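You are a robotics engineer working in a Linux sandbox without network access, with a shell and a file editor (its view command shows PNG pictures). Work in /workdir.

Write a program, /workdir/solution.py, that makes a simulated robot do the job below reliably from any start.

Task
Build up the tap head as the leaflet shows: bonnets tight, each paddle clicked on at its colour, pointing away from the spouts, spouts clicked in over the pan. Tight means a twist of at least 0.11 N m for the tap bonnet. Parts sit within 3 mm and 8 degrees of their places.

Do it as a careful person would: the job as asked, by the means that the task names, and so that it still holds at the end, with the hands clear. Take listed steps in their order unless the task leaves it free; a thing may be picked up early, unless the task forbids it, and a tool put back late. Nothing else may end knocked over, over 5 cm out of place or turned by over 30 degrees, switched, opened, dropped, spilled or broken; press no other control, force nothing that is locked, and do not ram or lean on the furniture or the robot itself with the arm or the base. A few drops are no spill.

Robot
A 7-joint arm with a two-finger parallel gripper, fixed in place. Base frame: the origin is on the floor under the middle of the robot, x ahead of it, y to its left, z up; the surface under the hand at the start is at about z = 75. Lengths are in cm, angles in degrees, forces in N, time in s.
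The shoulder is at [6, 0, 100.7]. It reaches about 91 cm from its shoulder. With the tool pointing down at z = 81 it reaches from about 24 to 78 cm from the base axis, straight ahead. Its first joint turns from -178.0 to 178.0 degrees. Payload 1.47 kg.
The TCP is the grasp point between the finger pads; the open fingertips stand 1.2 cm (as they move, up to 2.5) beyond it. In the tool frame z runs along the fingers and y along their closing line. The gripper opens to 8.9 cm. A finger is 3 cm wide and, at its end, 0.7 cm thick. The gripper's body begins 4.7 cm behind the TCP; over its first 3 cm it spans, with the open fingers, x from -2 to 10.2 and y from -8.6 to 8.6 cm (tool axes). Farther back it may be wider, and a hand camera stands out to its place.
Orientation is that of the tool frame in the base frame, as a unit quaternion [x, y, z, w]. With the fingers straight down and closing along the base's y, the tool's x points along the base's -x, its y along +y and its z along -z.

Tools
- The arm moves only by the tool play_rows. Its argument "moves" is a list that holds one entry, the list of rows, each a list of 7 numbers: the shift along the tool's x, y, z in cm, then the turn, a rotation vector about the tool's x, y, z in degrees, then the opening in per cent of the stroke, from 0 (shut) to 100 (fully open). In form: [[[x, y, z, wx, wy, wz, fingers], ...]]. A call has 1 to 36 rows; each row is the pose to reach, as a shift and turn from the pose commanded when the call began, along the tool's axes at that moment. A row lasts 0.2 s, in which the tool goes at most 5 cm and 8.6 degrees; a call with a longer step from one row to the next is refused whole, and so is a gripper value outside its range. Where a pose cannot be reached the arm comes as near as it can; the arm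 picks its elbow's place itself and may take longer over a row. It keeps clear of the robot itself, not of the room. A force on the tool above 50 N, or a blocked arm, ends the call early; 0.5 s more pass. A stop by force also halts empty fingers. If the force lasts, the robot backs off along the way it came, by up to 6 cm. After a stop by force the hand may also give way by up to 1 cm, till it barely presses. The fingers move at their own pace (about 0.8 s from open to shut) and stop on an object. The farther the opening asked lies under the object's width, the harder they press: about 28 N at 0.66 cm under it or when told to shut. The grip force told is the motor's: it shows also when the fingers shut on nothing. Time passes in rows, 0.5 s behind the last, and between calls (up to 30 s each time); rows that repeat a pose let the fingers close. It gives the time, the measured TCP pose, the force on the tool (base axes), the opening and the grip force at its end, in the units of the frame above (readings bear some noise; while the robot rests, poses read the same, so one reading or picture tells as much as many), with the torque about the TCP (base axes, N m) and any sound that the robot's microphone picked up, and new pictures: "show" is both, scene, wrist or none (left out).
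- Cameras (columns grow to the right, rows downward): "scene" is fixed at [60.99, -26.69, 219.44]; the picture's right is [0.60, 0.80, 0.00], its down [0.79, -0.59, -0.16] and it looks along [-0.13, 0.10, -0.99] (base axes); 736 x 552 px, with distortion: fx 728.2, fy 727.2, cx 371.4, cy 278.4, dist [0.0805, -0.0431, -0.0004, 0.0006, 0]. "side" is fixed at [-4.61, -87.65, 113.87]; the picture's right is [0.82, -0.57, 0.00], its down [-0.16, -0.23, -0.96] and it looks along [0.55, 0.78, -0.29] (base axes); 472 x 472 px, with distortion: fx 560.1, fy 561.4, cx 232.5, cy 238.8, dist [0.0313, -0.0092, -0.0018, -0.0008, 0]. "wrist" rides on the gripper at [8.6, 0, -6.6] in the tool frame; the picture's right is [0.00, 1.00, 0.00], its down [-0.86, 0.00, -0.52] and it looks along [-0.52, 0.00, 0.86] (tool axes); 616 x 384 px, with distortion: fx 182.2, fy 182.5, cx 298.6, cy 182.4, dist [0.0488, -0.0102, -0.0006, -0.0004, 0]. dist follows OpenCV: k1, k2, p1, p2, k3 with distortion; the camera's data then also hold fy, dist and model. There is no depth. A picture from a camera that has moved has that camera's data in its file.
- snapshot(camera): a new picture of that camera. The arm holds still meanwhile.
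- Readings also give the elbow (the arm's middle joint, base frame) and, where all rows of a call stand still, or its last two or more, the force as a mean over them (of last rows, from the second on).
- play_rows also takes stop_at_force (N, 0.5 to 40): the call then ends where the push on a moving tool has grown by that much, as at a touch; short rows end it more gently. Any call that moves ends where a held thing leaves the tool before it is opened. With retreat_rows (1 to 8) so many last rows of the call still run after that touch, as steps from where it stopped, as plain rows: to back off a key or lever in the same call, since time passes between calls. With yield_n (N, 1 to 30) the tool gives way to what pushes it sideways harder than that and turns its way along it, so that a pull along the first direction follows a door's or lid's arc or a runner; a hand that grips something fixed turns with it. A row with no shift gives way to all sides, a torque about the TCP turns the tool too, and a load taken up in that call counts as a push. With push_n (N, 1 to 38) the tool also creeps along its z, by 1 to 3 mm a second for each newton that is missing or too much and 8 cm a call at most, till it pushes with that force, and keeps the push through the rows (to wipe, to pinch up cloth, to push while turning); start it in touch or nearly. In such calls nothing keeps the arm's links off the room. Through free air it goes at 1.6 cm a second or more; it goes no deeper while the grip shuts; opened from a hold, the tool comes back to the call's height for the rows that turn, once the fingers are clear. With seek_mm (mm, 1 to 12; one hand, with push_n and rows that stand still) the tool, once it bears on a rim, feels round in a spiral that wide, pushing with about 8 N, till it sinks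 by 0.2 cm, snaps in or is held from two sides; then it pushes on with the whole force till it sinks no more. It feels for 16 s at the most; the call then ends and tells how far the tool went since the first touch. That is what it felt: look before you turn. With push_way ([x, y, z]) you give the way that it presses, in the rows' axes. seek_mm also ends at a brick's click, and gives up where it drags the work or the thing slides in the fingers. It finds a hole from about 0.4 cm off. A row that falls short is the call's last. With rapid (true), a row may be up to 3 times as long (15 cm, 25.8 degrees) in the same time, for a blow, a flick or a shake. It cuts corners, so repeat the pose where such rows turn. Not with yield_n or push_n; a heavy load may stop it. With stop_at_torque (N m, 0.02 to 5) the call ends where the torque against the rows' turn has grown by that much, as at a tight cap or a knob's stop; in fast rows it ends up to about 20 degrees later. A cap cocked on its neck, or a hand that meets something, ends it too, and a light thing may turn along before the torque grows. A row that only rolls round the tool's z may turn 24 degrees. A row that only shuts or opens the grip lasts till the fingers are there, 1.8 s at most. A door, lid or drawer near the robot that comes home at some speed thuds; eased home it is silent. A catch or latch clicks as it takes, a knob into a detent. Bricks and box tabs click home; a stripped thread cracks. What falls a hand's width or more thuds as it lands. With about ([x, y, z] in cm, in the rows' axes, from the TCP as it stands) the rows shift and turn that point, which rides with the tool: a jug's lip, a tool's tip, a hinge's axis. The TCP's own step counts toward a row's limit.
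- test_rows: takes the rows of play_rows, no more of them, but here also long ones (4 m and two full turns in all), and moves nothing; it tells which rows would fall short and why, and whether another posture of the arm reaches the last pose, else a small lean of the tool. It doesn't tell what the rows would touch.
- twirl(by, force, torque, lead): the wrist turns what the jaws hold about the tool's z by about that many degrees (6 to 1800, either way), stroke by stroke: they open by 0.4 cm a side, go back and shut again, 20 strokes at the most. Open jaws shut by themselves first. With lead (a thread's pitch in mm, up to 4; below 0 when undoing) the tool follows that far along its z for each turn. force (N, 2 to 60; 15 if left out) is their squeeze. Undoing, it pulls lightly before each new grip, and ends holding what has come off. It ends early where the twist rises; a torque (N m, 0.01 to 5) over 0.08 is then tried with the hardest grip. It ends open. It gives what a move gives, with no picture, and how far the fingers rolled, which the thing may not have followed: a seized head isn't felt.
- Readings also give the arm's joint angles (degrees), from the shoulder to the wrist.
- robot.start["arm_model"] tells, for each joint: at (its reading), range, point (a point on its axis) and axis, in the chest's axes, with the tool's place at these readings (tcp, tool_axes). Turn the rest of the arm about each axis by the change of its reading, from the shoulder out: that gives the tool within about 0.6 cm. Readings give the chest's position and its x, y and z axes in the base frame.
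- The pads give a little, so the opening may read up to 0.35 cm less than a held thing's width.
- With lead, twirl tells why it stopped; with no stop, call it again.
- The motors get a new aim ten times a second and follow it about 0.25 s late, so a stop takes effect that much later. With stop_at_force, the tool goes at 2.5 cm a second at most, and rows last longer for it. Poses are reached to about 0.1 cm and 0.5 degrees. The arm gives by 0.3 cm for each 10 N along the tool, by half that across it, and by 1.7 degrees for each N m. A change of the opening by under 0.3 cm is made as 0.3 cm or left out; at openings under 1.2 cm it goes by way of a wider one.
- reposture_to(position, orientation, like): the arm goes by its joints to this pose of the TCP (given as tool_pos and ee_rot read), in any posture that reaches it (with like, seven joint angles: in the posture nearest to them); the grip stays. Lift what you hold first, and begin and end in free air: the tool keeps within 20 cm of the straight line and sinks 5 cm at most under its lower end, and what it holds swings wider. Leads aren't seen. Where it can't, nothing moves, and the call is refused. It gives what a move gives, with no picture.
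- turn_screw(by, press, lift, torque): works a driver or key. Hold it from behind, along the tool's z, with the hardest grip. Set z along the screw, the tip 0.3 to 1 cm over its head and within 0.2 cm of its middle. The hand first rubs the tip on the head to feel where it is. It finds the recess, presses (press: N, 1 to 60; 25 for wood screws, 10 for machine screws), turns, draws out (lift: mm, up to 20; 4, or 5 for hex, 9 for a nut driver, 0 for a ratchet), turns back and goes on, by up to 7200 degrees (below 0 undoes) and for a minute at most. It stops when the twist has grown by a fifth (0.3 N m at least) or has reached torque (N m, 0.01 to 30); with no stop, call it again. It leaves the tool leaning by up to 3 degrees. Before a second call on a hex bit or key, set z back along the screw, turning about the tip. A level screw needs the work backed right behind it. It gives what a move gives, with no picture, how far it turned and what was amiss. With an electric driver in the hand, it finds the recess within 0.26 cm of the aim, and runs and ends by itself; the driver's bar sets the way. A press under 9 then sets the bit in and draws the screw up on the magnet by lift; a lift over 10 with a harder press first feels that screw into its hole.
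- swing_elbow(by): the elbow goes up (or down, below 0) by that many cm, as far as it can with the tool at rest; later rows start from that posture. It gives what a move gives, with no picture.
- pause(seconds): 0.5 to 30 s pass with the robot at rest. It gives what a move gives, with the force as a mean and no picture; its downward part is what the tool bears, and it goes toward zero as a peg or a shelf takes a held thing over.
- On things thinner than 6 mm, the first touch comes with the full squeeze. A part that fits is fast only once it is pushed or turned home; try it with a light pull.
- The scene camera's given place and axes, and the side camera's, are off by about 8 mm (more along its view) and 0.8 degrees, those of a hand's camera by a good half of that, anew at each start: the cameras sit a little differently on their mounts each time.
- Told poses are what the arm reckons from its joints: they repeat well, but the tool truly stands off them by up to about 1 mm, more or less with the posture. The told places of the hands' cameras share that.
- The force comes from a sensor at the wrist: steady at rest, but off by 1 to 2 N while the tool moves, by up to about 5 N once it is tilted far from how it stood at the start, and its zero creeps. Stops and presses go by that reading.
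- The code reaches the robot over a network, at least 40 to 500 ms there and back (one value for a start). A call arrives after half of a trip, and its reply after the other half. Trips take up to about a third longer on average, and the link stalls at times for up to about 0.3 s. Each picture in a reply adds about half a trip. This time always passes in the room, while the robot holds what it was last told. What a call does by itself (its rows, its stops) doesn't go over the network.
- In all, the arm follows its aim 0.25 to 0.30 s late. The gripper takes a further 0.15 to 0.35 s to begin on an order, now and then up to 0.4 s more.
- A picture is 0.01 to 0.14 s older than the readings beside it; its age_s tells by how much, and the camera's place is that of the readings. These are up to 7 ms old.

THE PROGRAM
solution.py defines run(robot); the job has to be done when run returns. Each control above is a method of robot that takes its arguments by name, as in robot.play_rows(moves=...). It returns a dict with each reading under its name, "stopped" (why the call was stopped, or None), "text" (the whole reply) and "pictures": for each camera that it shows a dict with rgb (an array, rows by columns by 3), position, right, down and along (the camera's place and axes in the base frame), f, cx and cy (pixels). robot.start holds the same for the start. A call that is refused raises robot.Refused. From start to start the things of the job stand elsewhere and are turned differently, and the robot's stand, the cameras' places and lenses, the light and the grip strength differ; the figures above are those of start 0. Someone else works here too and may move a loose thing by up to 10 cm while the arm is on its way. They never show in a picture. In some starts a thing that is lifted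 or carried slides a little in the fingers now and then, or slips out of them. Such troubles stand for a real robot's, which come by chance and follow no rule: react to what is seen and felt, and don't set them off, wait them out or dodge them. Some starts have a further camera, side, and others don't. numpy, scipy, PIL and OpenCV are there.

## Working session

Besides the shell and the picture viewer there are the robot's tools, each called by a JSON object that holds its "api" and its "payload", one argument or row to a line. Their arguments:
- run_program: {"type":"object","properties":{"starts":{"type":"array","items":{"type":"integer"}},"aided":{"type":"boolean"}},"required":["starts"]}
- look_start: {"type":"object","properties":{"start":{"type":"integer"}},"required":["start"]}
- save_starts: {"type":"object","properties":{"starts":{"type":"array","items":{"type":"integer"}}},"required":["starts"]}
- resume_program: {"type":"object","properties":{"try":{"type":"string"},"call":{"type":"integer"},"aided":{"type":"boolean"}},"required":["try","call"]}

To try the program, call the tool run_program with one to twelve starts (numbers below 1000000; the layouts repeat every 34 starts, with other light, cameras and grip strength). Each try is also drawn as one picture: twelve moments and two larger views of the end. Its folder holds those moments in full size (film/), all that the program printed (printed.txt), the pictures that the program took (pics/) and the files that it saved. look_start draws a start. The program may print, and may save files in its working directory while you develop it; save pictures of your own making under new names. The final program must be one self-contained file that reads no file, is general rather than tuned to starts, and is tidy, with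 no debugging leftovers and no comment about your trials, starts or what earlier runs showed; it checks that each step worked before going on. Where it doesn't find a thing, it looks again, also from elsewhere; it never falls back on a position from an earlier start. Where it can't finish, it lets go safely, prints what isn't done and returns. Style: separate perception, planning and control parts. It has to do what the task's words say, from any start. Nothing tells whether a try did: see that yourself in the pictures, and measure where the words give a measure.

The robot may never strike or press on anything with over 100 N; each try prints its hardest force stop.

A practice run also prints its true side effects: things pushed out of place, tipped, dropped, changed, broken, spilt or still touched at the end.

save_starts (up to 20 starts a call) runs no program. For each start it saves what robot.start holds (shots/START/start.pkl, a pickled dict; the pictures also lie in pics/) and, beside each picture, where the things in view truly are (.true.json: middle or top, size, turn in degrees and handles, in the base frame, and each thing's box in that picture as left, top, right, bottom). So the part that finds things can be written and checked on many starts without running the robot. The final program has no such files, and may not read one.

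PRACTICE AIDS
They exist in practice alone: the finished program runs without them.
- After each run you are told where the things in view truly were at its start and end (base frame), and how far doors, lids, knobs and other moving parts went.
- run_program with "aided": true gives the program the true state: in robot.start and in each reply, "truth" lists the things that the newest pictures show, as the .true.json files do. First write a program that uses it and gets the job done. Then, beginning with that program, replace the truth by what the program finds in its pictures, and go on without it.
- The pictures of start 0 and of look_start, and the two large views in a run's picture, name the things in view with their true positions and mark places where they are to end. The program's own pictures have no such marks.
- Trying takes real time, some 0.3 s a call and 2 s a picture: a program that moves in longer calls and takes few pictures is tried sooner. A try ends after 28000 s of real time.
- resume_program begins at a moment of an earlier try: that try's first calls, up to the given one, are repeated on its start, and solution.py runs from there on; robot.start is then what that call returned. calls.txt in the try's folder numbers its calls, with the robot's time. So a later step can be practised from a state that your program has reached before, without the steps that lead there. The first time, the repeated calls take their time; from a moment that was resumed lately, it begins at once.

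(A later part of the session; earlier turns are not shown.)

```bash
cd /workdir && cat src/50_kin* src/55_plan*
```

```text
# =============================================================================
# Planning: the arm's reach and its paths
# =============================================================================

class Kinematics:
    """The arm as robot.start describes it, taken with its elbow up."""

    def __init__(self, start):
        model = start["arm_model"]
        chest = Pose(np.array(start["chest position"], float), np.array(start["chest axes"], float).T)
        self.zero = np.array(model["at"], float)
        self.limits = np.array(model["range"], float)
        self.points = chest.at(model["point"])
        self.axes = np.array(model["axis"], float) @ chest.R.T
        self.tool = chest @ Pose(np.array(model["tcp"], float), np.array(model["tool_axes"], float).T)
        self.shoulder = self.points[0]

    def forward(self, angles):
        """The tool's pose, and each joint's point and axis."""
        moved = Pose(np.zeros(3), np.eye(3))
        points, axes = [], []
        for point, axis, change in zip(self.points, self.axes, angles - self.zero):
            points.append(moved.at(point))
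            axes.append(moved.R @ axis)
            rotation = turn(axis * change)
            moved = moved @ Pose(point - rotation @ point, rotation)
        return moved @ self.tool, np.array(points), np.array(axes)

    def polar(self, pose):
        """[radius, azimuth, height, lean x, lean y, twist] of a tool pose, seen from the shoulder."""
        offset = pose.p - self.shoulder
        azimuth = heading(offset)
        R = about_z(-azimuth) @ pose.R
        across = np.cross(-UP, R[:, 2])
        lean = np.degrees(np.arctan2(np.linalg.norm(across), -R[2, 2])) * across / (np.linalg.norm(across) + 1e-12)
        twist = heading((turn(-lean) @ R @ TOOL_DOWN)[:, 0]) % 360
        return np.array([np.hypot(*offset[:2]), azimuth, pose.p[2], lean[0], lean[1], twist])

    def from_polar(self, values):
        radius, azimuth, z, lean_x, lean_y, twist = values
        swing = about_z(azimuth)
        return Pose(np.r_[(self.shoulder + radius * swing[:, 0])[:2], z],
                    swing @ turn([lean_x, lean_y, 0.0]) @ tool_axes(twist))

    def solve(self, pose):
        """Joint angles for a pose, clear of the joints' ends and of full stretch, or None."""
        radius, azimuth, *_, twist = self.polar(pose)
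        angles = np.array([azimuth, radius - 35.0, 0.0, 190.0 - 1.6 * radius, 0.0, 55.0, 180.0 - twist])
        freedom = np.array([1.0, 1.0, 0.2, 1.0, 1.0, 1.0, 1.0])
        margin = np.array([7.0, 7.0, 7.0, 1.0, 7.0, 7.0, 7.0])
        for _ in range(25):
            tool, points, axes = self.forward(angles)
            error = np.r_[pose.p - tool.p, 20 * np.radians(turn_vector(pose.R @ tool.R.T))]
            if np.linalg.norm(error) < 0.1:
                inside = (angles > self.limits[:, 0] + margin) & (angles < self.limits[:, 1] - margin)
                return angles if inside.all() and angles[3] > 38 and abs(angles[4]) < 100 and angles[5] > 18 else None
            jacobian = np.hstack([np.cross(axes, tool.p - points), 20 * axes]).T * freedom
            step = np.degrees(jacobian.T @ np.linalg.solve(jacobian @ jacobian.T + 0.5 * np.eye(6), error))
            angles = angles + freedom * step * min(1.0, 25 / np.abs(step).max())
        return None

    def may_reach(self, pose):
        """A quick first test: how far from the shoulder the wrist would have to be."""
        return np.linalg.norm(pose.at([0, 0, -24.7]) - self.shoulder) < 76.0

    def reaches(self, *poses):
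        return all(self.solve(pose) is not None for pose in poses)

    def within(self, pose, inner, outer):
        """A pose brought to between two distances from the robot; there the tool needs no lean."""
        values = self.polar(pose)
        if not inner <= values[0] <= outer:
            values[0] = np.clip(values[0], inner, outer)
            values[3:5] *= 0.5
        return self.from_polar(values)

    def sweep(self, stations, wrist):
        """Poses along arcs round the shoulder, through some stations, that keep the wrist within its range."""
        values = [self.polar(pose) for pose in stations]
        values[0][5] += 360 * round((180 - wrist - values[0][5]) / 360)
        for k in range(1, len(values) // 2):
            values[k][5] = values[0][5] + wrap(values[k][5] - values[0][5])
        poses = []
        for a, b in zip(values, values[1:]):
            b[1] = a[1] + wrap(b[1] - a[1])
            size = np.abs(b - a) @ [1 / 2, max(a[0], b[0]) / 110, 1 / 2, 1 / 3, 1 / 3, 1 / 3]
            count = int(size + 0.999)
            poses += [self.from_polar(a + (b - a) * k / count) for k in range(1, count + 1)]
        return poses or stations[-1:]


def line(start, goal, step=2.0):
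    """Poses along a straight move."""
    shift, spin = goal.p - start.p, turn_vector(goal.R @ start.R.T)
    count = int(max(np.linalg.norm(shift) / step, np.linalg.norm(spin) / 3.0) + 0.999)
    return [Pose(start.p + shift * k / count, turn(spin * k / count) @ start.R) for k in range(1, count + 1)]


def cornered(*legs):
    """One path of several legs; the pose between two legs is given twice, so that it is met."""
    return [pose for leg in legs for pose in leg + leg[-1:]][:-1]


# =============================================================================
# Planning: free space, grasps and routes
# =============================================================================

def skin(solids, spacing):
    """Points spread over the surface of some convex solids."""
    points = []
    for solid in solids:
        lattice = box(*(np.linspace(a, b, 2 + int((b - a) / spacing)) for a, b in zip(solid.min(0), solid.max(0))))
        faces = ConvexHull(solid).equations
        depth = (lattice @ faces[:, :3].T + faces[:, 3]).max(1)
        points += [solid, lattice[(depth < 1e-6) & (depth > -0.4 * spacing)]]
    return np.vstack(points)


@lru_cache(maxsize=None)
def hand_points(opening):
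    """Points on the fingers, and on the rest of the hand, in the tool frame."""
    solids = finger_solids(opening)
    return skin(solids[0:3] + solids[4:7], 0.6), skin([solids[3], solids[7]] + HAND_BODY, 1.5)


class Space(Grid):
    """How high things stand on the bench, and how far points stay from them."""
    MARGINS = np.array([0.0, 0.2, 0.4, 0.8, 1.4, 2.2])
    COLUMN = 12.0                                # radius kept free round the robot's own column

    def __init__(self, stock, shoulder, without):
        super().__init__(stock.head)
        self.shoulder = shoulder
        self.heights = np.zeros(self.SHAPE, np.float32)
        solids = [solid for thing in stock.things if thing is not without for solid in thing.solids]
        for solid in sorted(solids, key=lambda solid: solid[:, 2].max()):
            hull = cv2.convexHull(np.round(self.cells(solid) * 16).astype(np.int32))
            cv2.fillConvexPoly(self.heights, hull, float(solid[:, 2].max() - self.frame.p[2]), shift=4)
        own = self.cover(without.solids if without else [], 1.2)
        self.heights = np.maximum(self.heights, stock.unknown * ~own)
        self.grown = [cv2.dilate(self.heights, disc(2 * round(margin / self.STEP) + 1)) for margin in self.MARGINS]

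    def room(self, points, floor=-np.inf, coarse=True):
        """How far the nearest of some points stays from all that rises over a floor."""
        cells = np.round(self.cells(points)).astype(int)
        index = tuple(np.clip(cells[..., 1 - k], 0, self.SHAPE[k] - 1) for k in (0, 1))
        room = np.full(points.shape[:-1], -1.0)
        for margin, grown in list(zip(self.MARGINS, self.grown))[3 * coarse:]:
            tops = grown[index] + self.frame.p[2]
            room = np.maximum(room, np.minimum(np.where(tops > floor + 0.1, points[..., 2] - tops, 9.0), margin + 0.1))
        column = np.linalg.norm((points - self.shoulder)[..., :2], axis=-1) - self.COLUMN
        return np.minimum(room, np.where(points[..., 2] < self.shoulder[2] - 8, column, 9.0)).min(-1)

    def free_spots(self):
        """Places on the bench, inside the station, with nothing near."""
        free = cv2.distanceTransform((self.heights < 0.2).astype(np.uint8), cv2.DIST_L2, 5) * self.STEP
        spots = [self.frame.at([x, y, 0]) for x in np.arange(-16, 14, 2.0) for y in np.arange(-36, 37, 2.0)]
        return [(spot, float(lookup(free, self.cells(spot[None]))[0])) for spot in spots
                if 36 < np.linalg.norm((spot - self.shoulder)[:2]) < 62]


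@dataclass(frozen=True)
class Hold:
    """A way to take a part, told in the level frame that it rests in."""
    width: float                                 # between the pads
    squeeze: float                               # how far under its width the jaws are sent
    edge: tuple                                  # best and greatest height at which the pads' edge meets it
    yaws: tuple                                  # headings of the tool
    pitches: tuple
    offsets: tuple = (0.0,)                      # of the part from the middle of the pads
    at: tuple = (0, 0, 0)                        # the point of the part that it is taken at
    slack: tuple = (0,)                          # turns that the closing jaws may give it
    gaps: tuple = (1.6, 0.7)                     # how much wider than the part the jaws are on the way down
    tip_to: float = None                         # the pitch at which it is set down, if the hand is to tip it over


ALL_ROUND = tuple(range(0, 360, 10))
LEANS = (0, 12, -12, 24, 36, 48)
OFF_MIDDLE = (0.0, 0.5, -0.5, 0.9, -0.9)


def paddle_tipping(*yaws):
    return [Hold(5.83, 0.7, (0.12, 0.45), yaws, (0, -8, 8), (-0.6, -0.3), at=(1.83, 0, 0.95), tip_to=62)]


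def spout_lying(side):
    """By its leg, to stand it up; or anywhere along its length, to lay it down elsewhere."""
    return [Hold(1.0, 1.0, (0.12, 0.45), (90 * side,), (-20, -14, -26), (1.5,), at=(0, 0, 5.3), tip_to=70),
            Hold(1.0, 1.0, (0.12, 0.33), (-90 * side,), (62, 52, 42), (-1.5,), at=(0, 0, 3.6), tip_to=-28),
            Hold(1.1, 1.1, (0.12, 0.45), (90, 270), (0, 15, -15), at=(0, 0, 4.0))] \
        + [Hold(1.45, 1.45, (0.12, 0.45), (90 - side * a, 270 - side * a), (0, 15, -15),
                at=(2.85 * np.cos(np.radians(a)) - 3, 0, 4.9 + 2.85 * np.sin(np.radians(a)))) for a in (45, 90, 135)]


HOLDS = {                                        # for each rest; only the very first hold serves to fit the part
    PAN: [[Hold(5.6, 1.3, (1.0, 1.4), (90, 270), (0, 10, -10)),
           Hold(5.6, 1.3, (1.65, 1.65), (90, 270), (0,), gaps=(0.6,))]],
    GRILLE: [[Hold(0.6, 0.6, (1.9, 2.4), (0, 180), (0, 10, -10, 20, -20)),
              Hold(4.7, 0.7, (0.5, 1.2), (90, 270), (0, 10, -10))]],
    PLUNGER: [[Hold(0.6, 0.6, (2.6, 3.2), ALL_ROUND, LEANS, OFF_MIDDLE)],
              [Hold(0.6, 0.6, (0.08, 0.15), (90,), (-16, -10, -22), (1.5,), at=(0, 0, 4.1), tip_to=70),
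               Hold(1.6, 0.5, (0.15, 0.6), (90, 270), LEANS, OFF_MIDDLE + (1.3, -1.3), at=(0, 0, 0.5)),
               Hold(0.6, 0.6, (0.1, 0.36), (90, 270), LEANS, (0.0, 1.4, -1.4), at=(0, 0, 2.8)),
               Hold(4.65, 0.6, (0.1, 0.35), (0, 180), LEANS, (0.0, 1.2, -1.2), at=(0, 0, 2.3))]],
    SPRING: [[Hold(1.4, 0.35, (0.7, 1.1), ALL_ROUND, LEANS, OFF_MIDDLE + (1.15, -1.15))],
             [Hold(1.4, 0.35, (0.12, 0.45), (90, 270), (0,), (-1.0, -0.6), at=(0, 0, 0.75), tip_to=62),
              Hold(1.4, 0.35, (0.12, 0.55), (90, 270), LEANS, OFF_MIDDLE + (1.3, -1.3), at=(0, 0, 0.75)),
              Hold(1.5, 0.45, (0.3, 1.05), (0, 180), LEANS, OFF_MIDDLE + (1.2, -1.2), at=(0, 0, 0.75)),
              Hold(1.95, 0.9, (0.2, 0.8), (20, 45, 70, 110, 135, 160, 200, 225, 250, 290, 315, 340), LEANS, OFF_MIDDLE,
                   at=(0, 0, 0.75))]],
    BONNET: [[Hold(3.14, 1.3, (0.4, 1.1), ALL_ROUND, LEANS, OFF_MIDDLE)]],
    PADDLE: [[Hold(2.16, 1.3, (0.3, 1.0), (180, 173, 187, 0, 7, -7), LEANS + (-24,), OFF_MIDDLE),
              Hold(1.6, 0.7, (0.2, 0.7), (0, 180), LEANS + (-24,), OFF_MIDDLE, at=(3.2, 0, 0)),
              Hold(5.83, 0.7, (0.15, 0.55), (90, 270), LEANS, OFF_MIDDLE, at=(1.83, 0, 0)),
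              Hold(2.16, 0.7, (0.3, 1.0), (20, -20, 160, 200, 35, -35, 145, 215), LEANS, OFF_MIDDLE)]]
    + [tipping + [Hold(width, 0.7, (0.3, 1.0), (0, 180), LEANS, OFF_MIDDLE, at=(0, 0, 0.95))]
       for tipping, width in ((paddle_tipping(90), 1.9), (paddle_tipping(270), 1.9), (paddle_tipping(90, 270), 2.16))],
    SPOUT: [[Hold(1.0, 1.0, (4.9, 4.9), (180,), (0,), (1.0,), slack=(0, 8, -8, 16, -16))], spout_lying(1), spout_lying(-1)],
}


@dataclass(frozen=True)
class Grasp:
    tool: Pose                                   # the tool in the part's frame, once it is held
    opening: float                               # on the way down to it
    cost: float
    rest: np.ndarray                             # how the part is turned when set down from this grasp
    hold: Hold
    slack: float
    fits: bool                                   # good enough to fit the part with

    def on(self, pose):
        """Where the tool goes to take a part at a pose."""
        return Pose(pose.p, about_z(self.slack) @ pose.R) @ self.tool

    def levelled(self, pose, flat):
        """For a part that leans: the tool meets it at the same point, but turned as if it lay flat."""
        tool = pose.inverse() @ (flat @ self.tool).shifted(pose.at(self.hold.at) - flat.at(self.hold.at))
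        return replace(self, tool=tool, rest=self.rest @ self.tool.R @ tool.R.T, slack=0.0, fits=False)


def pinch(yaw, pitch, offset, tips, width):
    """The tool round the vertical through the origin, with the lowest corner of its pads at a height."""
    R = tool_axes(yaw, pitch)
    end = np.array([offset, 0.0, fingertip_reach(width)])
    lowest = np.array([-1.5 * np.sign(pitch), 0.0, end[2]])
    return Pose(np.r_[-(R @ end)[:2], tips - (R @ lowest)[2]], R)


def pad_rise(pitch, offset):
    """How much higher than their lowest corner the pads meet a part."""
    return (1.5 + offset * np.sign(pitch)) * abs(np.sin(np.radians(pitch)))


@lru_cache(maxsize=None)
def all_grasps(kind, rest):
    """The grasps that the holds of a part allow in one of its rests."""
    lying, grasps = kind.rests[rest], []
    for rank, hold in enumerate(HOLDS[kind][rest]):
        best, highest = hold.edge
        for yaw, pitch, offset, slack in product(hold.yaws, hold.pitches, hold.offsets, hold.slack):
            rise = pad_rise(pitch, offset)
            skew = 0 if kind.round else abs(wrap(4 * yaw)) / 4
            cost = 4 * rank + abs(pitch - hold.pitches[0]) / 15 + abs(offset - hold.offsets[0]) + (abs(slack) + skew) / 15
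            low = max(best - 0.4 * rise, min(best, 0.15))
            if low + rise > highest:
                continue
            for tips in (low, highest - rise) if highest - rise > low + 0.2 else (low,):
                tool = lying.inverse() @ pinch(yaw, pitch, offset, tips, hold.width).shifted(lying.at(hold.at) * [1, 1, 0])
                left = tool_axes(yaw, hold.tip_to or pitch) @ tool.R.T
                grasps += [Grasp(tool, hold.width + gap, cost + 3 * (tips - low) + (1.6 - gap) / 2, left, hold, slack,
                                 fits=rest == rank == 0) for gap in hold.gaps]
    return grasps


def grasps_of(thing):
    """All grasps of a part as it lies. One that leans on something is not tipped before it has been laid flat."""
    grasps, flat = all_grasps(thing.kind, thing.rest), thing.settled(BENCH_Z).pose
    if flat.R[2] @ thing.pose.R[2] > np.cos(np.radians(8)):
        return grasps
    plain = [grasp for grasp in grasps if grasp.hold.tip_to is None]
    return [grasp.levelled(thing.pose, flat) for grasp in plain] + [replace(grasp, cost=grasp.cost + 3) for grasp in plain]


class Planner:
    """Plans for the bench as it is known, leaving out the part in question."""

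    def __init__(self, kinematics, stock, without=None):
        self.kin, self.stock = kinematics, stock
        self.space = Space(stock, kinematics.shoulder, without)

    def strain(self, pose, opening, floor):
        """What a tool pose costs for want of room; infinite where the hand would touch something."""
        fingers, body = hand_points(round(opening, 1))
        body_room = self.space.room(pose.at(body))
        finger_room = self.space.room(pose.at(fingers), floor, coarse=False)
        if body_room < 0.3 or finger_room < 0.04:
            return np.inf
        return 4 * max(0.9 - finger_room, 0) + 0.6 * (2.3 - body_room) ** 2 + (self.kin.polar(pose)[5] / 180 - 1) ** 2

    def reaches(self, *poses):
        """Whether the arm gets to some poses with its wrist clear of things."""
        for pose in poses:
            angles = self.kin.solve(pose)
            if angles is None or self.space.room(self.kin.forward(angles)[1][4] + ring(6.0, -6.0)) < 0.5:
                return False
        return True

    def grasps(self, thing):
        """The grasps of a part that have room and are in reach, the best first."""
        options = grasps_of(thing)
        queue = [(grasp.cost, False, k) for k, grasp in enumerate(options)]
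        heapq.heapify(queue)
        while queue:
            cost, weighed, k = heapq.heappop(queue)
            pose = options[k].on(thing.pose)
            if weighed:
                if self.reaches(pose, hover_over(thing, pose)):
                    yield options[k]
            elif self.kin.may_reach(pose):
                width = options[k].hold.width
                tips = pose.at(face(1.5, width / 2, fingertip_reach(width)))[:, 2].min()
                floor = tips + 0.3 if thing.witnesses else min(thing.bottom, tips - 0.1)
                strain = self.strain(pose, options[k].opening, floor)
                if np.isfinite(strain):
                    heapq.heappush(queue, (cost + strain, True, k))

    def best_goal(self, grasp, goals, lift):
        """Of some (cost, pose) for a held part, the best that the hand can bring it down to, or None."""
        ranked = [(cost + self.strain(pose @ grasp.tool, grasp.hold.width + 0.8, np.inf), pose) for cost, pose in goals]
        for cost, pose in sorted(ranked, key=lambda entry: entry[0]):
            if np.isfinite(cost) and self.reaches(pose @ grasp.tool, (pose @ grasp.tool).raised(lift)):
                return pose
        return None

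    def to_place(self, thing, place):
        """(grasp, the part's pose at its place) for fitting it in one go, or None."""
        turns = range(0, 360, 15) if thing.kind.round else (0, 180) if thing.kind in (PAN, GRILLE) else (0,)
        goals = [(0.0, place @ Pose.flat(0, 0, 0, yaw)) for yaw in turns]
        for grasp in islice(self.grasps(thing), 30 if thing.upright else 0):
            goal = grasp.fits and self.best_goal(grasp, goals, 6.0)
            if goal:
                return grasp, goal
        return None

    def to_free_spot(self, thing):
        """(grasp, the part's pose elsewhere) for setting it down where it is easier to take, or None."""
        plans = ((grasp, self.free_goal(thing, grasp)) for grasp in islice(self.grasps(thing), 8))
        return next((plan for plan in plans if plan[1]), None)

    def free_goal(self, thing, grasp):
        """A pose in which a held part can be set down, or None."""
        places = self.rack_holes() if thing.kind is SPOUT and grasp.rest[2, 2] > 0.5 else self.bench_spots(thing, grasp)
        return next(filter(None, (self.best_goal(grasp, goals, 6.0) for goals in islice(places, 20))), None)

    def bench_spots(self, thing, grasp):
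        """For one free spot after another, the best first, the (cost, pose) in which a held part has room there."""
        points = skin(thing.kind.solids, 1.0) @ grasp.rest.T
        foot = -points[:, 2].min() * UP
        spots = [(np.linalg.norm(spot - thing.pose.p) / 25 + max(8 - free, 0), spot)
                 for spot, free in self.space.free_spots() if free > 3 and np.linalg.norm((spot - thing.pose.p)[:2]) > 3]
        for _, spot in sorted(spots, key=lambda entry: entry[0])[::3]:
            spins = {yaw: about_z(heading(spot - self.kin.shoulder) + yaw) for yaw in range(-180, 180, 20)}
            goals = [(0 if thing.kind.round else abs(yaw) / 60, Pose(spot + foot, spin @ grasp.rest))
                     for yaw, spin in spins.items() if self.space.room(spot + foot + points @ spin.T, spot[2]) > 1.4]
            if goals:
                yield goals

    def rack_holes(self):
        """For each hole of the rack, the (cost, pose) in which a spout has room there and can be taken again."""
        arch = np.vstack(SPOUT_SOLIDS[3:])
        for rack, hole in product(self.stock.racks, RACK_HOLES):
            poses = [rack.pose @ Pose.flat(0, hole, RACK_FLOOR, yaw) for yaw in range(0, 360, 15)]
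            yield [(0.0, pose) for pose in poses
                   if self.space.room(pose.at(arch)) > 0.8 and any(self.grasps(Thing(SPOUT, pose)))]

    def lookout(self, points, height, axes, mount, shun=()):
        """A tool pose with the hand camera some height over some points, turned as near to some axes as can be.

        It keeps away from the camera places that are to be shunned, and from those with something in the way.
        """
        middle = points.mean(0)
        outward = unit((middle - self.kin.shoulder) * [1, 1, 0])
        turned = [axes] + [tool_axes(heading(outward) + 180 + yaw, pitch)
                           for pitch in (5, 20, 40) for yaw in (0, 25, -25, 50, -50, 90, -90, 130, -130)]
        places = []
        for (back, side), rise in product(((0, 0), (3, 0), (-3, 0), (0, 3), (0, -3), (6, 0), (-6, 0), (5, 5), (5, -5),
                                           (10, 0), (15, 0)), (0, 3, 7)):
            place = middle + (height + rise) * UP - back * outward + side * np.cross(UP, outward)
            hidden = self.space.room(np.linspace(middle, place, 25)[6:], coarse=False) < 0.6
            known = sum(np.linalg.norm(place - other) < 2.5 for other in shun)
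            places.append((np.hypot(back, side) / 2 + rise / 4 + 3 * hidden + 4 * known, place))
        options = [(cost + np.linalg.norm(turn_vector(R @ axes.T)) / 90, Pose(place - R @ mount.p, R))
                   for R in turned for cost, place in places]
        for _, pose in sorted(options, key=lambda entry: entry[0]):
            x, y, z = (pose @ mount).local(points).T
            if (np.abs(x) < 1.2 * z).all() and (y > -0.85 * z).all() and (y < 0.3 * z).all() \
                    and self.kin.may_reach(pose) and self.clear([pose], [FULL_OPENING]) and self.reaches(pose):
                return pose
        raise Trouble("no pose to look from")

    def clear(self, poses, openings, load=(), tight=()):
        """Whether the hand, at some openings and with the points of its load, keeps well off all things.

        Right over some tight poses less room will do.
        """
        hands = [hand_points(round(opening, 1)) for opening in openings]
        points = np.vstack([fingers[::3] for fingers, _ in hands] + [hands[-1][1], *load])
        for pose in poses:
            aside = min([np.abs(pose.at(points[::20]) - end.at(points[::20]))[:, :2].max() for end in tight], default=99)
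            if self.space.room(pose.at(points), coarse=aside > 3) < min(1.45, 0.25 + 0.2 * aside):
                return False
        return True

    def route(self, start, goal, wrist, opening, load=()):
        """A path that goes up as far as needed, sweeps round the robot and comes straight down."""
        for tight, height, (inner, outer) in product(((), (start, goal)), (0, 10, 13, 17, 22, 28, 34),
                                                     ((0, 99), (34, 64), (40, 52))):
            ends = [pose.at_height(max(pose.p[2], BENCH_Z + height)) for pose in (start, goal)]
            vias = [self.kin.within(pose, inner, outer) for pose in ends]
            for first, last in ((ends[0], ends[1]), (start, ends[1]), (ends[0], goal), (start, goal)):
                sweep = self.kin.sweep([first, *vias, last], wrist)
                if self.clear(sweep[::-1], [opening], load, tight) and self.reaches(first, *sweep[::-4]):
                    return cornered(line(start, first), sweep, line(last, goal))
        raise Trouble("no free way for the arm")


def hover_over(thing, grasp_pose):
    """The pose above a grasp from which the hand camera sees the part beyond the fingertips."""
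    tips = grasp_pose.at([0, 0, 2.5])[2]
    return grasp_pose.raised(thing.top + 4.0 - tips)
```

```bash
cd /workdir && cat src/70_arm* src/35_check* src/33_stray* src/27_spring*
```

```text
# =============================================================================
# Control: the arm
# =============================================================================

class Arm:
    """Turns poses in the base frame into calls of the robot, and keeps track of what it was told."""

    def __init__(self, robot):
        self.robot = robot
        self.reading = robot.start
        self.kinematics = Kinematics(robot.start)
        self.aim = told_tool(robot.start)
        self.grip = FULL_OPENING
        self.mounts = [self.aim.inverse() @ told_camera(robot.start["pictures"]["wrist"])]
        self.rig = Rig(self.mounts[0])
        self.sounds = []

    @property
    def pose(self):
        return told_tool(self.reading)

    @property
    def opening(self):
        return self.reading["opening"]

    @property
    def wrist(self):
        return self.reading["joint angles"][6]

    @property
    def gripping(self):
        """Whether something keeps the jaws from closing as far as they were told."""
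        return self.opening > self.grip + 0.15

    def call(self, control, **arguments):
        """Any control that gives readings. True if it ran to its end."""
        try:
            self.reading = getattr(self.robot, control)(**arguments)
        except self.robot.Refused as refusal:
            raise Trouble(f"{control} was refused: {refusal}") from None
        self.aim = self.pose
        self.sounds += [text for text in self.reading["text"].splitlines() if text.startswith("heard")]
        return not self.reading["stopped"]

    def look(self):
        """A picture. Its told place is steadier than the readings, so the aim is taken from it."""
        view = View(self.robot.snapshot(camera="wrist")["pictures"]["wrist"], self.opening, self.rig)
        self.mounts.append(self.pose.inverse() @ view.told)
        self.rig.mount = Pose(np.median([mount.p for mount in self.mounts], 0),
                              Rotation.from_matrix([mount.R for mount in self.mounts]).mean().as_matrix())
        self.aim = view.tool
        return view

    def row(self, pose):
        relative = self.aim.inverse() @ pose
        return np.r_[relative.p, turn_vector(relative.R), np.clip(100 * self.grip / FULL_OPENING, 0, 100)]

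    def play(self, poses, **options):
        """One call of play_rows. True if it ran to its end."""
        whole = self.call("play_rows", moves=[[self.row(pose).tolist() for pose in poses]], **options)
        if whole and not {"push_n", "yield_n"} & set(options):
            self.aim = poses[-1]
        return whole

    def follow(self, poses, speed=4.6):
        """Runs through a path in free air in few calls; a pose given twice is a corner to be met."""
        path = list(poses)
        while path:
            if len(path) > 6:
                self.raise_elbow()
            rows, last = [], np.zeros(6)
            while path and len(rows) < 35 and np.linalg.norm(last[3:]) < 150:
                pose = path.pop(0)
                while path and path[0] is not pose and (not rows or rows[-1] is not pose):
                    step = self.row(path[0])[:6] - last
                    if np.linalg.norm(step[:3]) > speed or np.linalg.norm(step[3:]) > 8.0:
                        break
                    pose = path.pop(0)
                rows.append(pose)
                last = self.row(pose)[:6]
            if not self.play(rows + rows[-1:] * (not path)):
                raise Trouble("the arm was stopped: " + str(self.reading["stopped"]))
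            off = self.aim.inverse() @ self.pose
            if np.linalg.norm(off.p) > 0.3 or np.linalg.norm(turn_vector(off.R)) > 0.8:
                self.aim = self.pose
                if np.linalg.norm(off.p) > 1.5 or np.linalg.norm(turn_vector(off.R)) > 5:
                    raise Trouble("the arm fell short of a pose")

    def move(self, goal, speed=4.6):
        self.follow(line(self.aim, goal, min(speed, 2.0) / 1.01), speed)

    def fly(self, goal, height):
        """Up to a height that clears everything, round to the goal and down to it."""
        start, above = (pose.at_height(max(height, pose.p[2])) for pose in (self.aim, goal))
        self.follow(cornered(line(self.aim, start), self.kinematics.sweep([start, above], self.wrist), line(above, goal)))

    def feel(self, goal, step=0.15, force=3.0):
        """Creeps to a pose. True if it met something on the way."""
        poses = line(self.aim, goal, step)
        return not all(self.play(poses[k:k + 36], stop_at_force=force) for k in range(0, len(poses), 36))

    def spiral_in(self, goal, radius):
        """Closes in on a pose in level circles, unless something resists."""
        turns = [goal.shifted(about_z(45 * k)[:, 0] * radius * min(1.0, 2 - k / 8)) for k in range(16 if radius else 0)]
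        if not self.play(turns + [goal] * 2, stop_at_force=7):
            self.feel(goal)

    def load(self):
        """How hard the tool is pulled down while it rests."""
        aim = self.aim
        self.call("pause", seconds=1.0)
        self.aim = aim
        return -self.reading.get("mean force", self.reading["ft_force"])[2]

        self.grip = float(np.clip(opening, 0.0, FULL_OPENING))
        self.play([self.aim] * 3)

    def press(self, force, rows=4, **options):
        """Pushes straight down with a force."""
        self.play([self.aim] * rows, push_n=force, push_way=(self.aim.R.T @ -UP).tolist(), **options)

    def ease_off(self):
        """Takes a push back while giving way sideways, so that the arm has no spring left in it."""
        self.press(1, rows=10, yield_n=2)

    def roll(self, angle, step, **options):
        """Turns the tool round its own axis. Gives how far it got."""
        before, count = self.wrist, int(np.ceil(abs(angle) / step))
        rows = [[0, 0, 0, 0, 0, angle * k / count, self.row(self.aim)[6]] for k in range(1, count + 1)]
        start = self.pose
        self.call("play_rows", moves=[rows], **options)
        turned = heading((start.inverse() @ self.pose).R[:, 0])
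        return turned + 360 * round((self.wrist - before - turned) / 360)

    def twirl(self, angle, lead, torque):
        """Screws what lies between the jaws, and leaves them open. Gives how far the fingers rolled."""
        self.call("twirl", by=angle, force=20, torque=torque, lead=lead)
        self.grip = self.opening
        return self.reading.get("fingers rolled", angle)

    def raise_elbow(self):
        """Brings the elbow back on top once it has wandered, so that no joint nears its end."""
        if abs(self.reading["joint angles"][2]) > 40:
            aim = self.aim
            self.call("swing_elbow", by=25)
            self.aim = aim

    def reposture(self, goal):
        """Goes by the joints to a pose high in the air, in the posture that the plans count on."""
        angles = self.kinematics.solve(goal)
        self.call("reposture_to", position=goal.p.tolist(), orientation=Rotation.from_matrix(goal.R).as_quat().tolist(),
                  like=angles.tolist())



# =============================================================================
# Perception: whether a part is at its place on the head
# =============================================================================

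def rim(half_x, half_y, z):
    """Points along the four sides of a rectangle, as many on each."""
    along = np.linspace(-0.8, 0.8, 12)
    return np.array([point for t in along for side in (-1, 1)
                     for point in ([side * half_x, t * half_y, z], [t * half_x, side * half_y, z])])


SLOTS = [(side, k * 1.16) for side in (-1, 1) for k in range(-9, 10) if k]
SHADING = {                                      # points that are lighter than their partners when seen from above
    PAN: (rim(2.62, 11.82, 2.0), rim(2.42, 11.6, 2.0)),
    GRILLE: (np.array([[side * x, y + dy, 1.8] for side, y in SLOTS for x, dy in ((2.0, 0), (1.6, 0.45), (1.6, -0.45))]),
             np.array([[side * x, y + dy, 1.8] for side, y in SLOTS for x, dy in ((1.7, 0), (1.6, 0.13), (1.6, -0.13))])),
}


def match_shading(thing, view, reach):
    """The pan or the grille at the pose, within some reach, at which its shading shows best."""
    light = np.log(view.map("light") + 0.1 * view.map("level"))

    def score(pose):
        lighter, darker = (view.sample(light, pose.at(points)) for points in SHADING[thing.kind])
        return float(np.tanh((lighter - darker) / 0.3).mean())

    pose = thing.pose
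    for size in (reach, reach / 4):
        steps = np.linspace(-size, size, 7)
        pose = max((pose @ Pose.flat(x, y, 0, 3 * yaw) for x, y, yaw in product(steps, steps, steps[::3])), key=score)
    return replace(thing, pose=pose, support=score(pose))


def fitted_part(part, view):
    """The part as a view from above shows it at or close by its place, or None."""
    def light(radius):
        return np.median(view.sample(view.map("light"), part.pose.at(ring(radius, 0.3))))

    if part.kind in (PLUNGER, SPRING):
        cup = part.pose.at(np.vstack([ring(radius, 1.0 if part.kind is PLUNGER else -0.2) for radius in (0.5, 0.6, 0.7)]))
        cup_shows = (view.sample(view.map("tint"), cup)[:, 1] > 0.25).mean() > 0.52
        return part if cup_shows == (part.kind is PLUNGER) else None
    if part.kind is BONNET:
        return part if light(0.78) > 0.75 * light(1.05) else None
    if part.kind in SHADING:
        seen = match_shading(part, view, 0.55)
    else:
        seen = replace(part)
        seen.pose, seen.support = fit_outline(part.kind, part.pose, [view], [(np.zeros(3), 20 * UP)])
    print("  fitted", part.name, round(seen.support, 2), part.pose.local(seen.pose.p).round(2), round(wrap(seen.pose.yaw - part.pose.yaw), 1))  # DEV
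    near = np.abs(part.pose.local(seen.pose.p)).max() < 0.53
    return seen if near and seen.support > {PAN: 0.72, GRILLE: 0.4, PADDLE: 0.5, SPOUT: 0.27}[part.kind] else None



# =============================================================================
# Perception: a part that has been dropped, by what it changes in pictures that are taken again
# =============================================================================

UNSURE = 0.25                                    # what a pixel counts for where a change would not show


def change_map(old, new, level, explained):
    """From 0 to 1, how much each pixel differs between two pictures from one place, but for some solids."""
    rows, columns = new.rgb.shape[:2]
    pixels = np.stack(np.meshgrid(np.linspace(0, columns - 1, columns // 4), np.linspace(0, rows - 1, rows // 4)), -1)
    moves = old.project(new.on_level(pixels, level)).reshape(pixels.shape) - pixels
    pixels = np.stack(np.meshgrid(np.arange(columns), np.arange(rows)), -1) + cv2.resize(moves, (columns, rows))
    before, after = (np.log(cv2.GaussianBlur(rgb, (0, 0), 0.8) + 0.15 * new.map("level"))
                     for rgb in (lookup(old.rgb, pixels), new.rgb))
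    shade = cv2.medianBlur(np.clip(128 + 100 * (after - before), 0, 255).astype(np.uint8), 61)
    after = after - (shade.astype(np.float32) - 128) / 100
    near = np.ones((3, 3), np.uint8)
    outside = np.maximum(after - cv2.dilate(before, near), cv2.erode(before, near) - after).max(-1)
    change = cv2.morphologyEx(ramp(outside, 0.05, 0.2), cv2.MORPH_CLOSE, disc(5))
    shown = (new.map("open") * lookup(old.map("open"), pixels) > 0.99) & (new.paint(explained, 2) == 0)
    return np.where(shown, change, UNSURE).astype(np.float32)


def likely_poses(kind, views, changes, around, things):
    """(cover, pose), the best first, in which a part near some place would cover what has changed in all views."""
    def cover(points, blur):
        return np.mean([view.sample(cv2.GaussianBlur(change, (0, 0), blur), points, UNSURE)
                        for view, change in zip(views, changes)], 0)

    def scores(middles, turns, blur):
        points = middles[:, None] + np.einsum("nij,kj->nki", turns.as_matrix(), body)
        gaps = points[..., 2] - lookup(floors, (points - places[0, 0])[..., 1::-1] / 0.4, BENCH_Z)
        sunk, afloat = np.clip(-gaps - 0.2, 0, 1), np.clip(gaps.min(1) - 0.5, 0, 2)
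        return (cover(points, blur) - sunk).mean(1) - 0.15 * sunk.max(1) - 0.05 * afloat

    rng = np.random.default_rng(0)
    body = skin(kind.solids, 0.4)
    middle = body.mean(0)
    body = rng.choice(body - middle, 60)
    places = plane_grid(Pose.flat(*around), 24, 24, 0.4)
    places[..., 2] = floors = floor_height(places, things).astype(np.float32)
    cells = np.vstack([places.reshape(-1, 3) + height * UP for height in (0.5, 1.3, 2.1, 3.0, 4.0)])
    odds = cover(cells, 1.5) ** 8 * np.exp(-np.linalg.norm((cells - around)[:, :2], axis=1) / 8) + 1e-12
    tilts = Rotation.from_rotvec(rng.normal(0, 2.0 if kind.falls else 0.15, (12000, 3)))
    turns = tilts * Rotation.from_rotvec(rng.uniform(0, 2 * np.pi, (len(tilts), 1)) * UP)
    middles = rng.choice(cells, len(turns), p=odds / odds.sum()) - turns.apply(rng.choice(body, len(turns)))
    best = np.argsort(-scores(middles, turns, 4.0))[:120]
    spin = 1 / np.linalg.norm(body, axis=1).max()
    for size in np.geomspace(1.0, 0.08, 14):
        best = np.repeat(best, 30)
        steps = rng.normal(0, size, (2, len(best), 3)) * (np.arange(len(best)) % 30 > 0)[:, None]
        middles, turns = middles[best] + 0.5 * steps[0], Rotation.from_rotvec(spin * steps[1]) * turns[best]
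        worth = scores(middles, turns, 1 + 3 * size)
        best = worth.reshape(-1, 30).argmax(1) + np.arange(0, len(worth), 30)
    return [(float(worth[k]), Pose(middles[k] - turns[k].apply(middle), turns[k].as_matrix()))
            for k in sorted(best, key=lambda k: -worth[k])]


def lodged(thing, things):
    """A part lowered and tilted till it rests on what is under it. What stands much higher is rather beside it."""
    own, pose = skin(thing.kind.solids, 0.9), thing.pose
    for most in (0.3, 0.2, 0.05):
        points = pose.at(own)
        middle = points.mean(0)
        rises = floor_height(points, things, {other.kind for other in things}, 0.2) - points[:, 2]
        rises = np.where(rises > 1.3, BENCH_Z - points[:, 2], rises)
        levers = np.c_[np.ones(len(own)), np.cross(points - middle, UP)[:, :2]]
        rise, *tilt = linprog([1, 0, 0], -levers, -rises, bounds=[(None, None)] + [(-most, most)] * 2).x
        spin = turn(np.degrees([*tilt, 0]))
        pose = Pose(middle + rise * UP + spin @ (pose.p - middle), spin @ pose.R)
    return pose


def fit_stray(thing, views, things, shift):
    """A part that may lie in any way, fitted to some views. A pose in which it would rest gets the benefit of the doubt."""
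    kind, others = thing.kind, [other for other in things if other is not thing]
    free, resting = replace(thing), replace(thing)
    free.pose, free.support = fit_outline(kind, thing.pose, views, in_space(thing, shift), 3)
    if kind in (PAN, GRILLE):
        free.pose, _ = fit_outline(kind, free.pose, views, [(3.0 * free.pose.R[:, 1], np.zeros(3))])
        free.pose, free.support = fit_outline(kind, free.pose, views, in_space(free, shift), 3)
    resting.pose = free.pose
    for size in (1.0, 0.3):
        resting.pose = lodged(resting, others)
        resting.pose, resting.support = fit_outline(kind, resting.pose, views, on_bench(kind, False, 0.5 * size, 8 * size))
    free.support *= 0.9
    best = max(free, resting, key=lambda stray: stray.support)
    if kind.round:
        best.pose = best.pose @ Pose.flat(0, 0, 0, heading(best.pose.R[2]) - 90)
    return best


def find_dropped(part, views, changes, things):
    """A part that fell from where it was last known to be, as it most likely lies now."""
    def worth(thing):
        points = skin(thing.solids, 0.5)
        cover = np.mean([view.sample(change, points, UNSURE) for view, change in zip(views, changes)])
        return thing.support + 0.5 * cover + hub_clue(thing, views)

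    points = skin(part.solids, 1.0)
    guesses = [part.pose.raised((floor_height(points, things) - points[:, 2]).max())]
    marks = np.vstack(part.kind.solids)[::3] * ([0, 0, 1] if part.kind.round else 1)
    for cover, pose in likely_poses(part.kind, views, changes, part.middle, things):
        if cover > 0.45 and all(np.abs(pose.at(marks) - other.at(marks)).max() > 0.7 for other in guesses):
            guesses.append(pose)
    return max((fit_stray(replace(part, pose=pose, witnesses=views), views, things, 0.5) for pose in guesses[:12]), key=worth)
# =============================================================================
# Perception: springs, seen closely from above
# =============================================================================

COIL_STEP = 0.05                                 # cell size of the flattened picture
COIL_PITCH = 0.25
HELIX_ANGLE = -3.6


def offset(image, shift):
    """The flattened picture as it is at some shift (cm) from each cell."""
    warp = np.c_[np.eye(2), -np.asarray(shift)[1::-1] / COIL_STEP]
    return cv2.warpAffine(image, warp, image.shape[::-1], borderMode=cv2.BORDER_REPLICATE)


def ring_scores(light):
    """How much each cell looks like the middle of a bright coil round a darker hole."""
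    smooth = cv2.GaussianBlur(light, (0, 0), 0.8)
    sides = []
    for direction in ring(1.0, 0, 20):
        hole, coil, outside = (offset(smooth, direction * radius) for radius in (0.40, 0.61, 0.82))
        sides.append(0.6 * np.tanh((coil - hole) / 0.2) + 0.4 * np.tanh(np.abs(coil - outside) / 0.2))
    return np.sort(sides, 0)[:13].mean(0)


def stripe_scores(light):
    """How strongly the turns of a lying spring show round each cell, and the heading across them."""
    detail = cv2.GaussianBlur(light, (0, 0), 0.7) - cv2.GaussianBlur(light, (0, 0), 2.0)
    x, y = np.indices(light.shape) * COIL_STEP
    scores, directions = [], ring(1.0, 0, 48)[:24]
    for along in directions:
        phase = (2 * np.pi / COIL_PITCH * (x * along[0] + y * along[1])).astype(np.float32)
        across = np.cross(UP, along)
        waves = [cv2.GaussianBlur(detail * f(phase), (0, 0), 2.2) for f in (np.cos, np.sin)]
        waves = [sum(offset(wave, across * side) for side in (-0.3, -0.1, 0.1, 0.3)) / 4 for wave in waves]
        turns = [np.hypot(*(offset(wave, along * step) for wave in waves)) for step in np.arange(-0.5, 0.6, 0.25)]
        scores.append(1 / np.mean(1 / (np.array(turns) + 1e-3), 0))
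    scores = np.array(scores)
    weights = np.maximum(scores - 0.6 * scores.max(0), 0)
    doubled = np.tensordot((directions @ [1, 1j, 0]) ** 2, weights, 1)
    return scores.max(0) / 0.04, np.angle(doubled, deg=True) / 2


def springs_in(view, area, half_x, half_y, floor_at):
    """The springs, standing or lying, that a close view shows on a patch round a pose; the clearest first."""
    points = plane_grid(area.raised(1.4), half_x + 1, half_y + 1, COIL_STEP)
    light = np.log(view.sample(view.map("light"), points) + 0.15 * view.map("level"))
    shown = cv2.erode(view.sample(view.map("open"), points), disc(15), borderValue=0) > 0.99
    rings, (stripes, headings) = ring_scores(light), stripe_scores(light)
    found = []
    for scores, least in ((stripes, 0.9), (rings, 0.56 - 0.35 * (1 - steepness(view, area.p)))):
        peaks = (scores == cv2.dilate(scores, disc(25))) & (scores > least) & shown
        for cell in sorted(map(tuple, np.argwhere(peaks)), key=lambda cell: -scores[cell]):
            near = np.linalg.norm(points - points[cell], axis=-1) < (0.15 if scores is rings else 0.5)
            weights = near * np.maximum(scores - 0.8 * scores[cell], 0)
            seen = np.tensordot(weights, points, 2) / weights.sum()
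            floor = floor_at(seen)
            top = view.on_level(view.project(seen), floor + (1.4 if scores is rings else 1.25))[0]
            pose = Pose.flat(*top[:2], floor)
            if scores is stripes:
                pose = SPRING.laid(1, Pose.flat(*pose.p, area.yaw + headings[cell] + HELIX_ANGLE + 90))
            spring = Thing(SPRING, pose, support=float(scores[cell]))
            if all(np.linalg.norm(spring.middle - other.middle) > 1.25 for other in found):
                found.append(spring)
    return found
```

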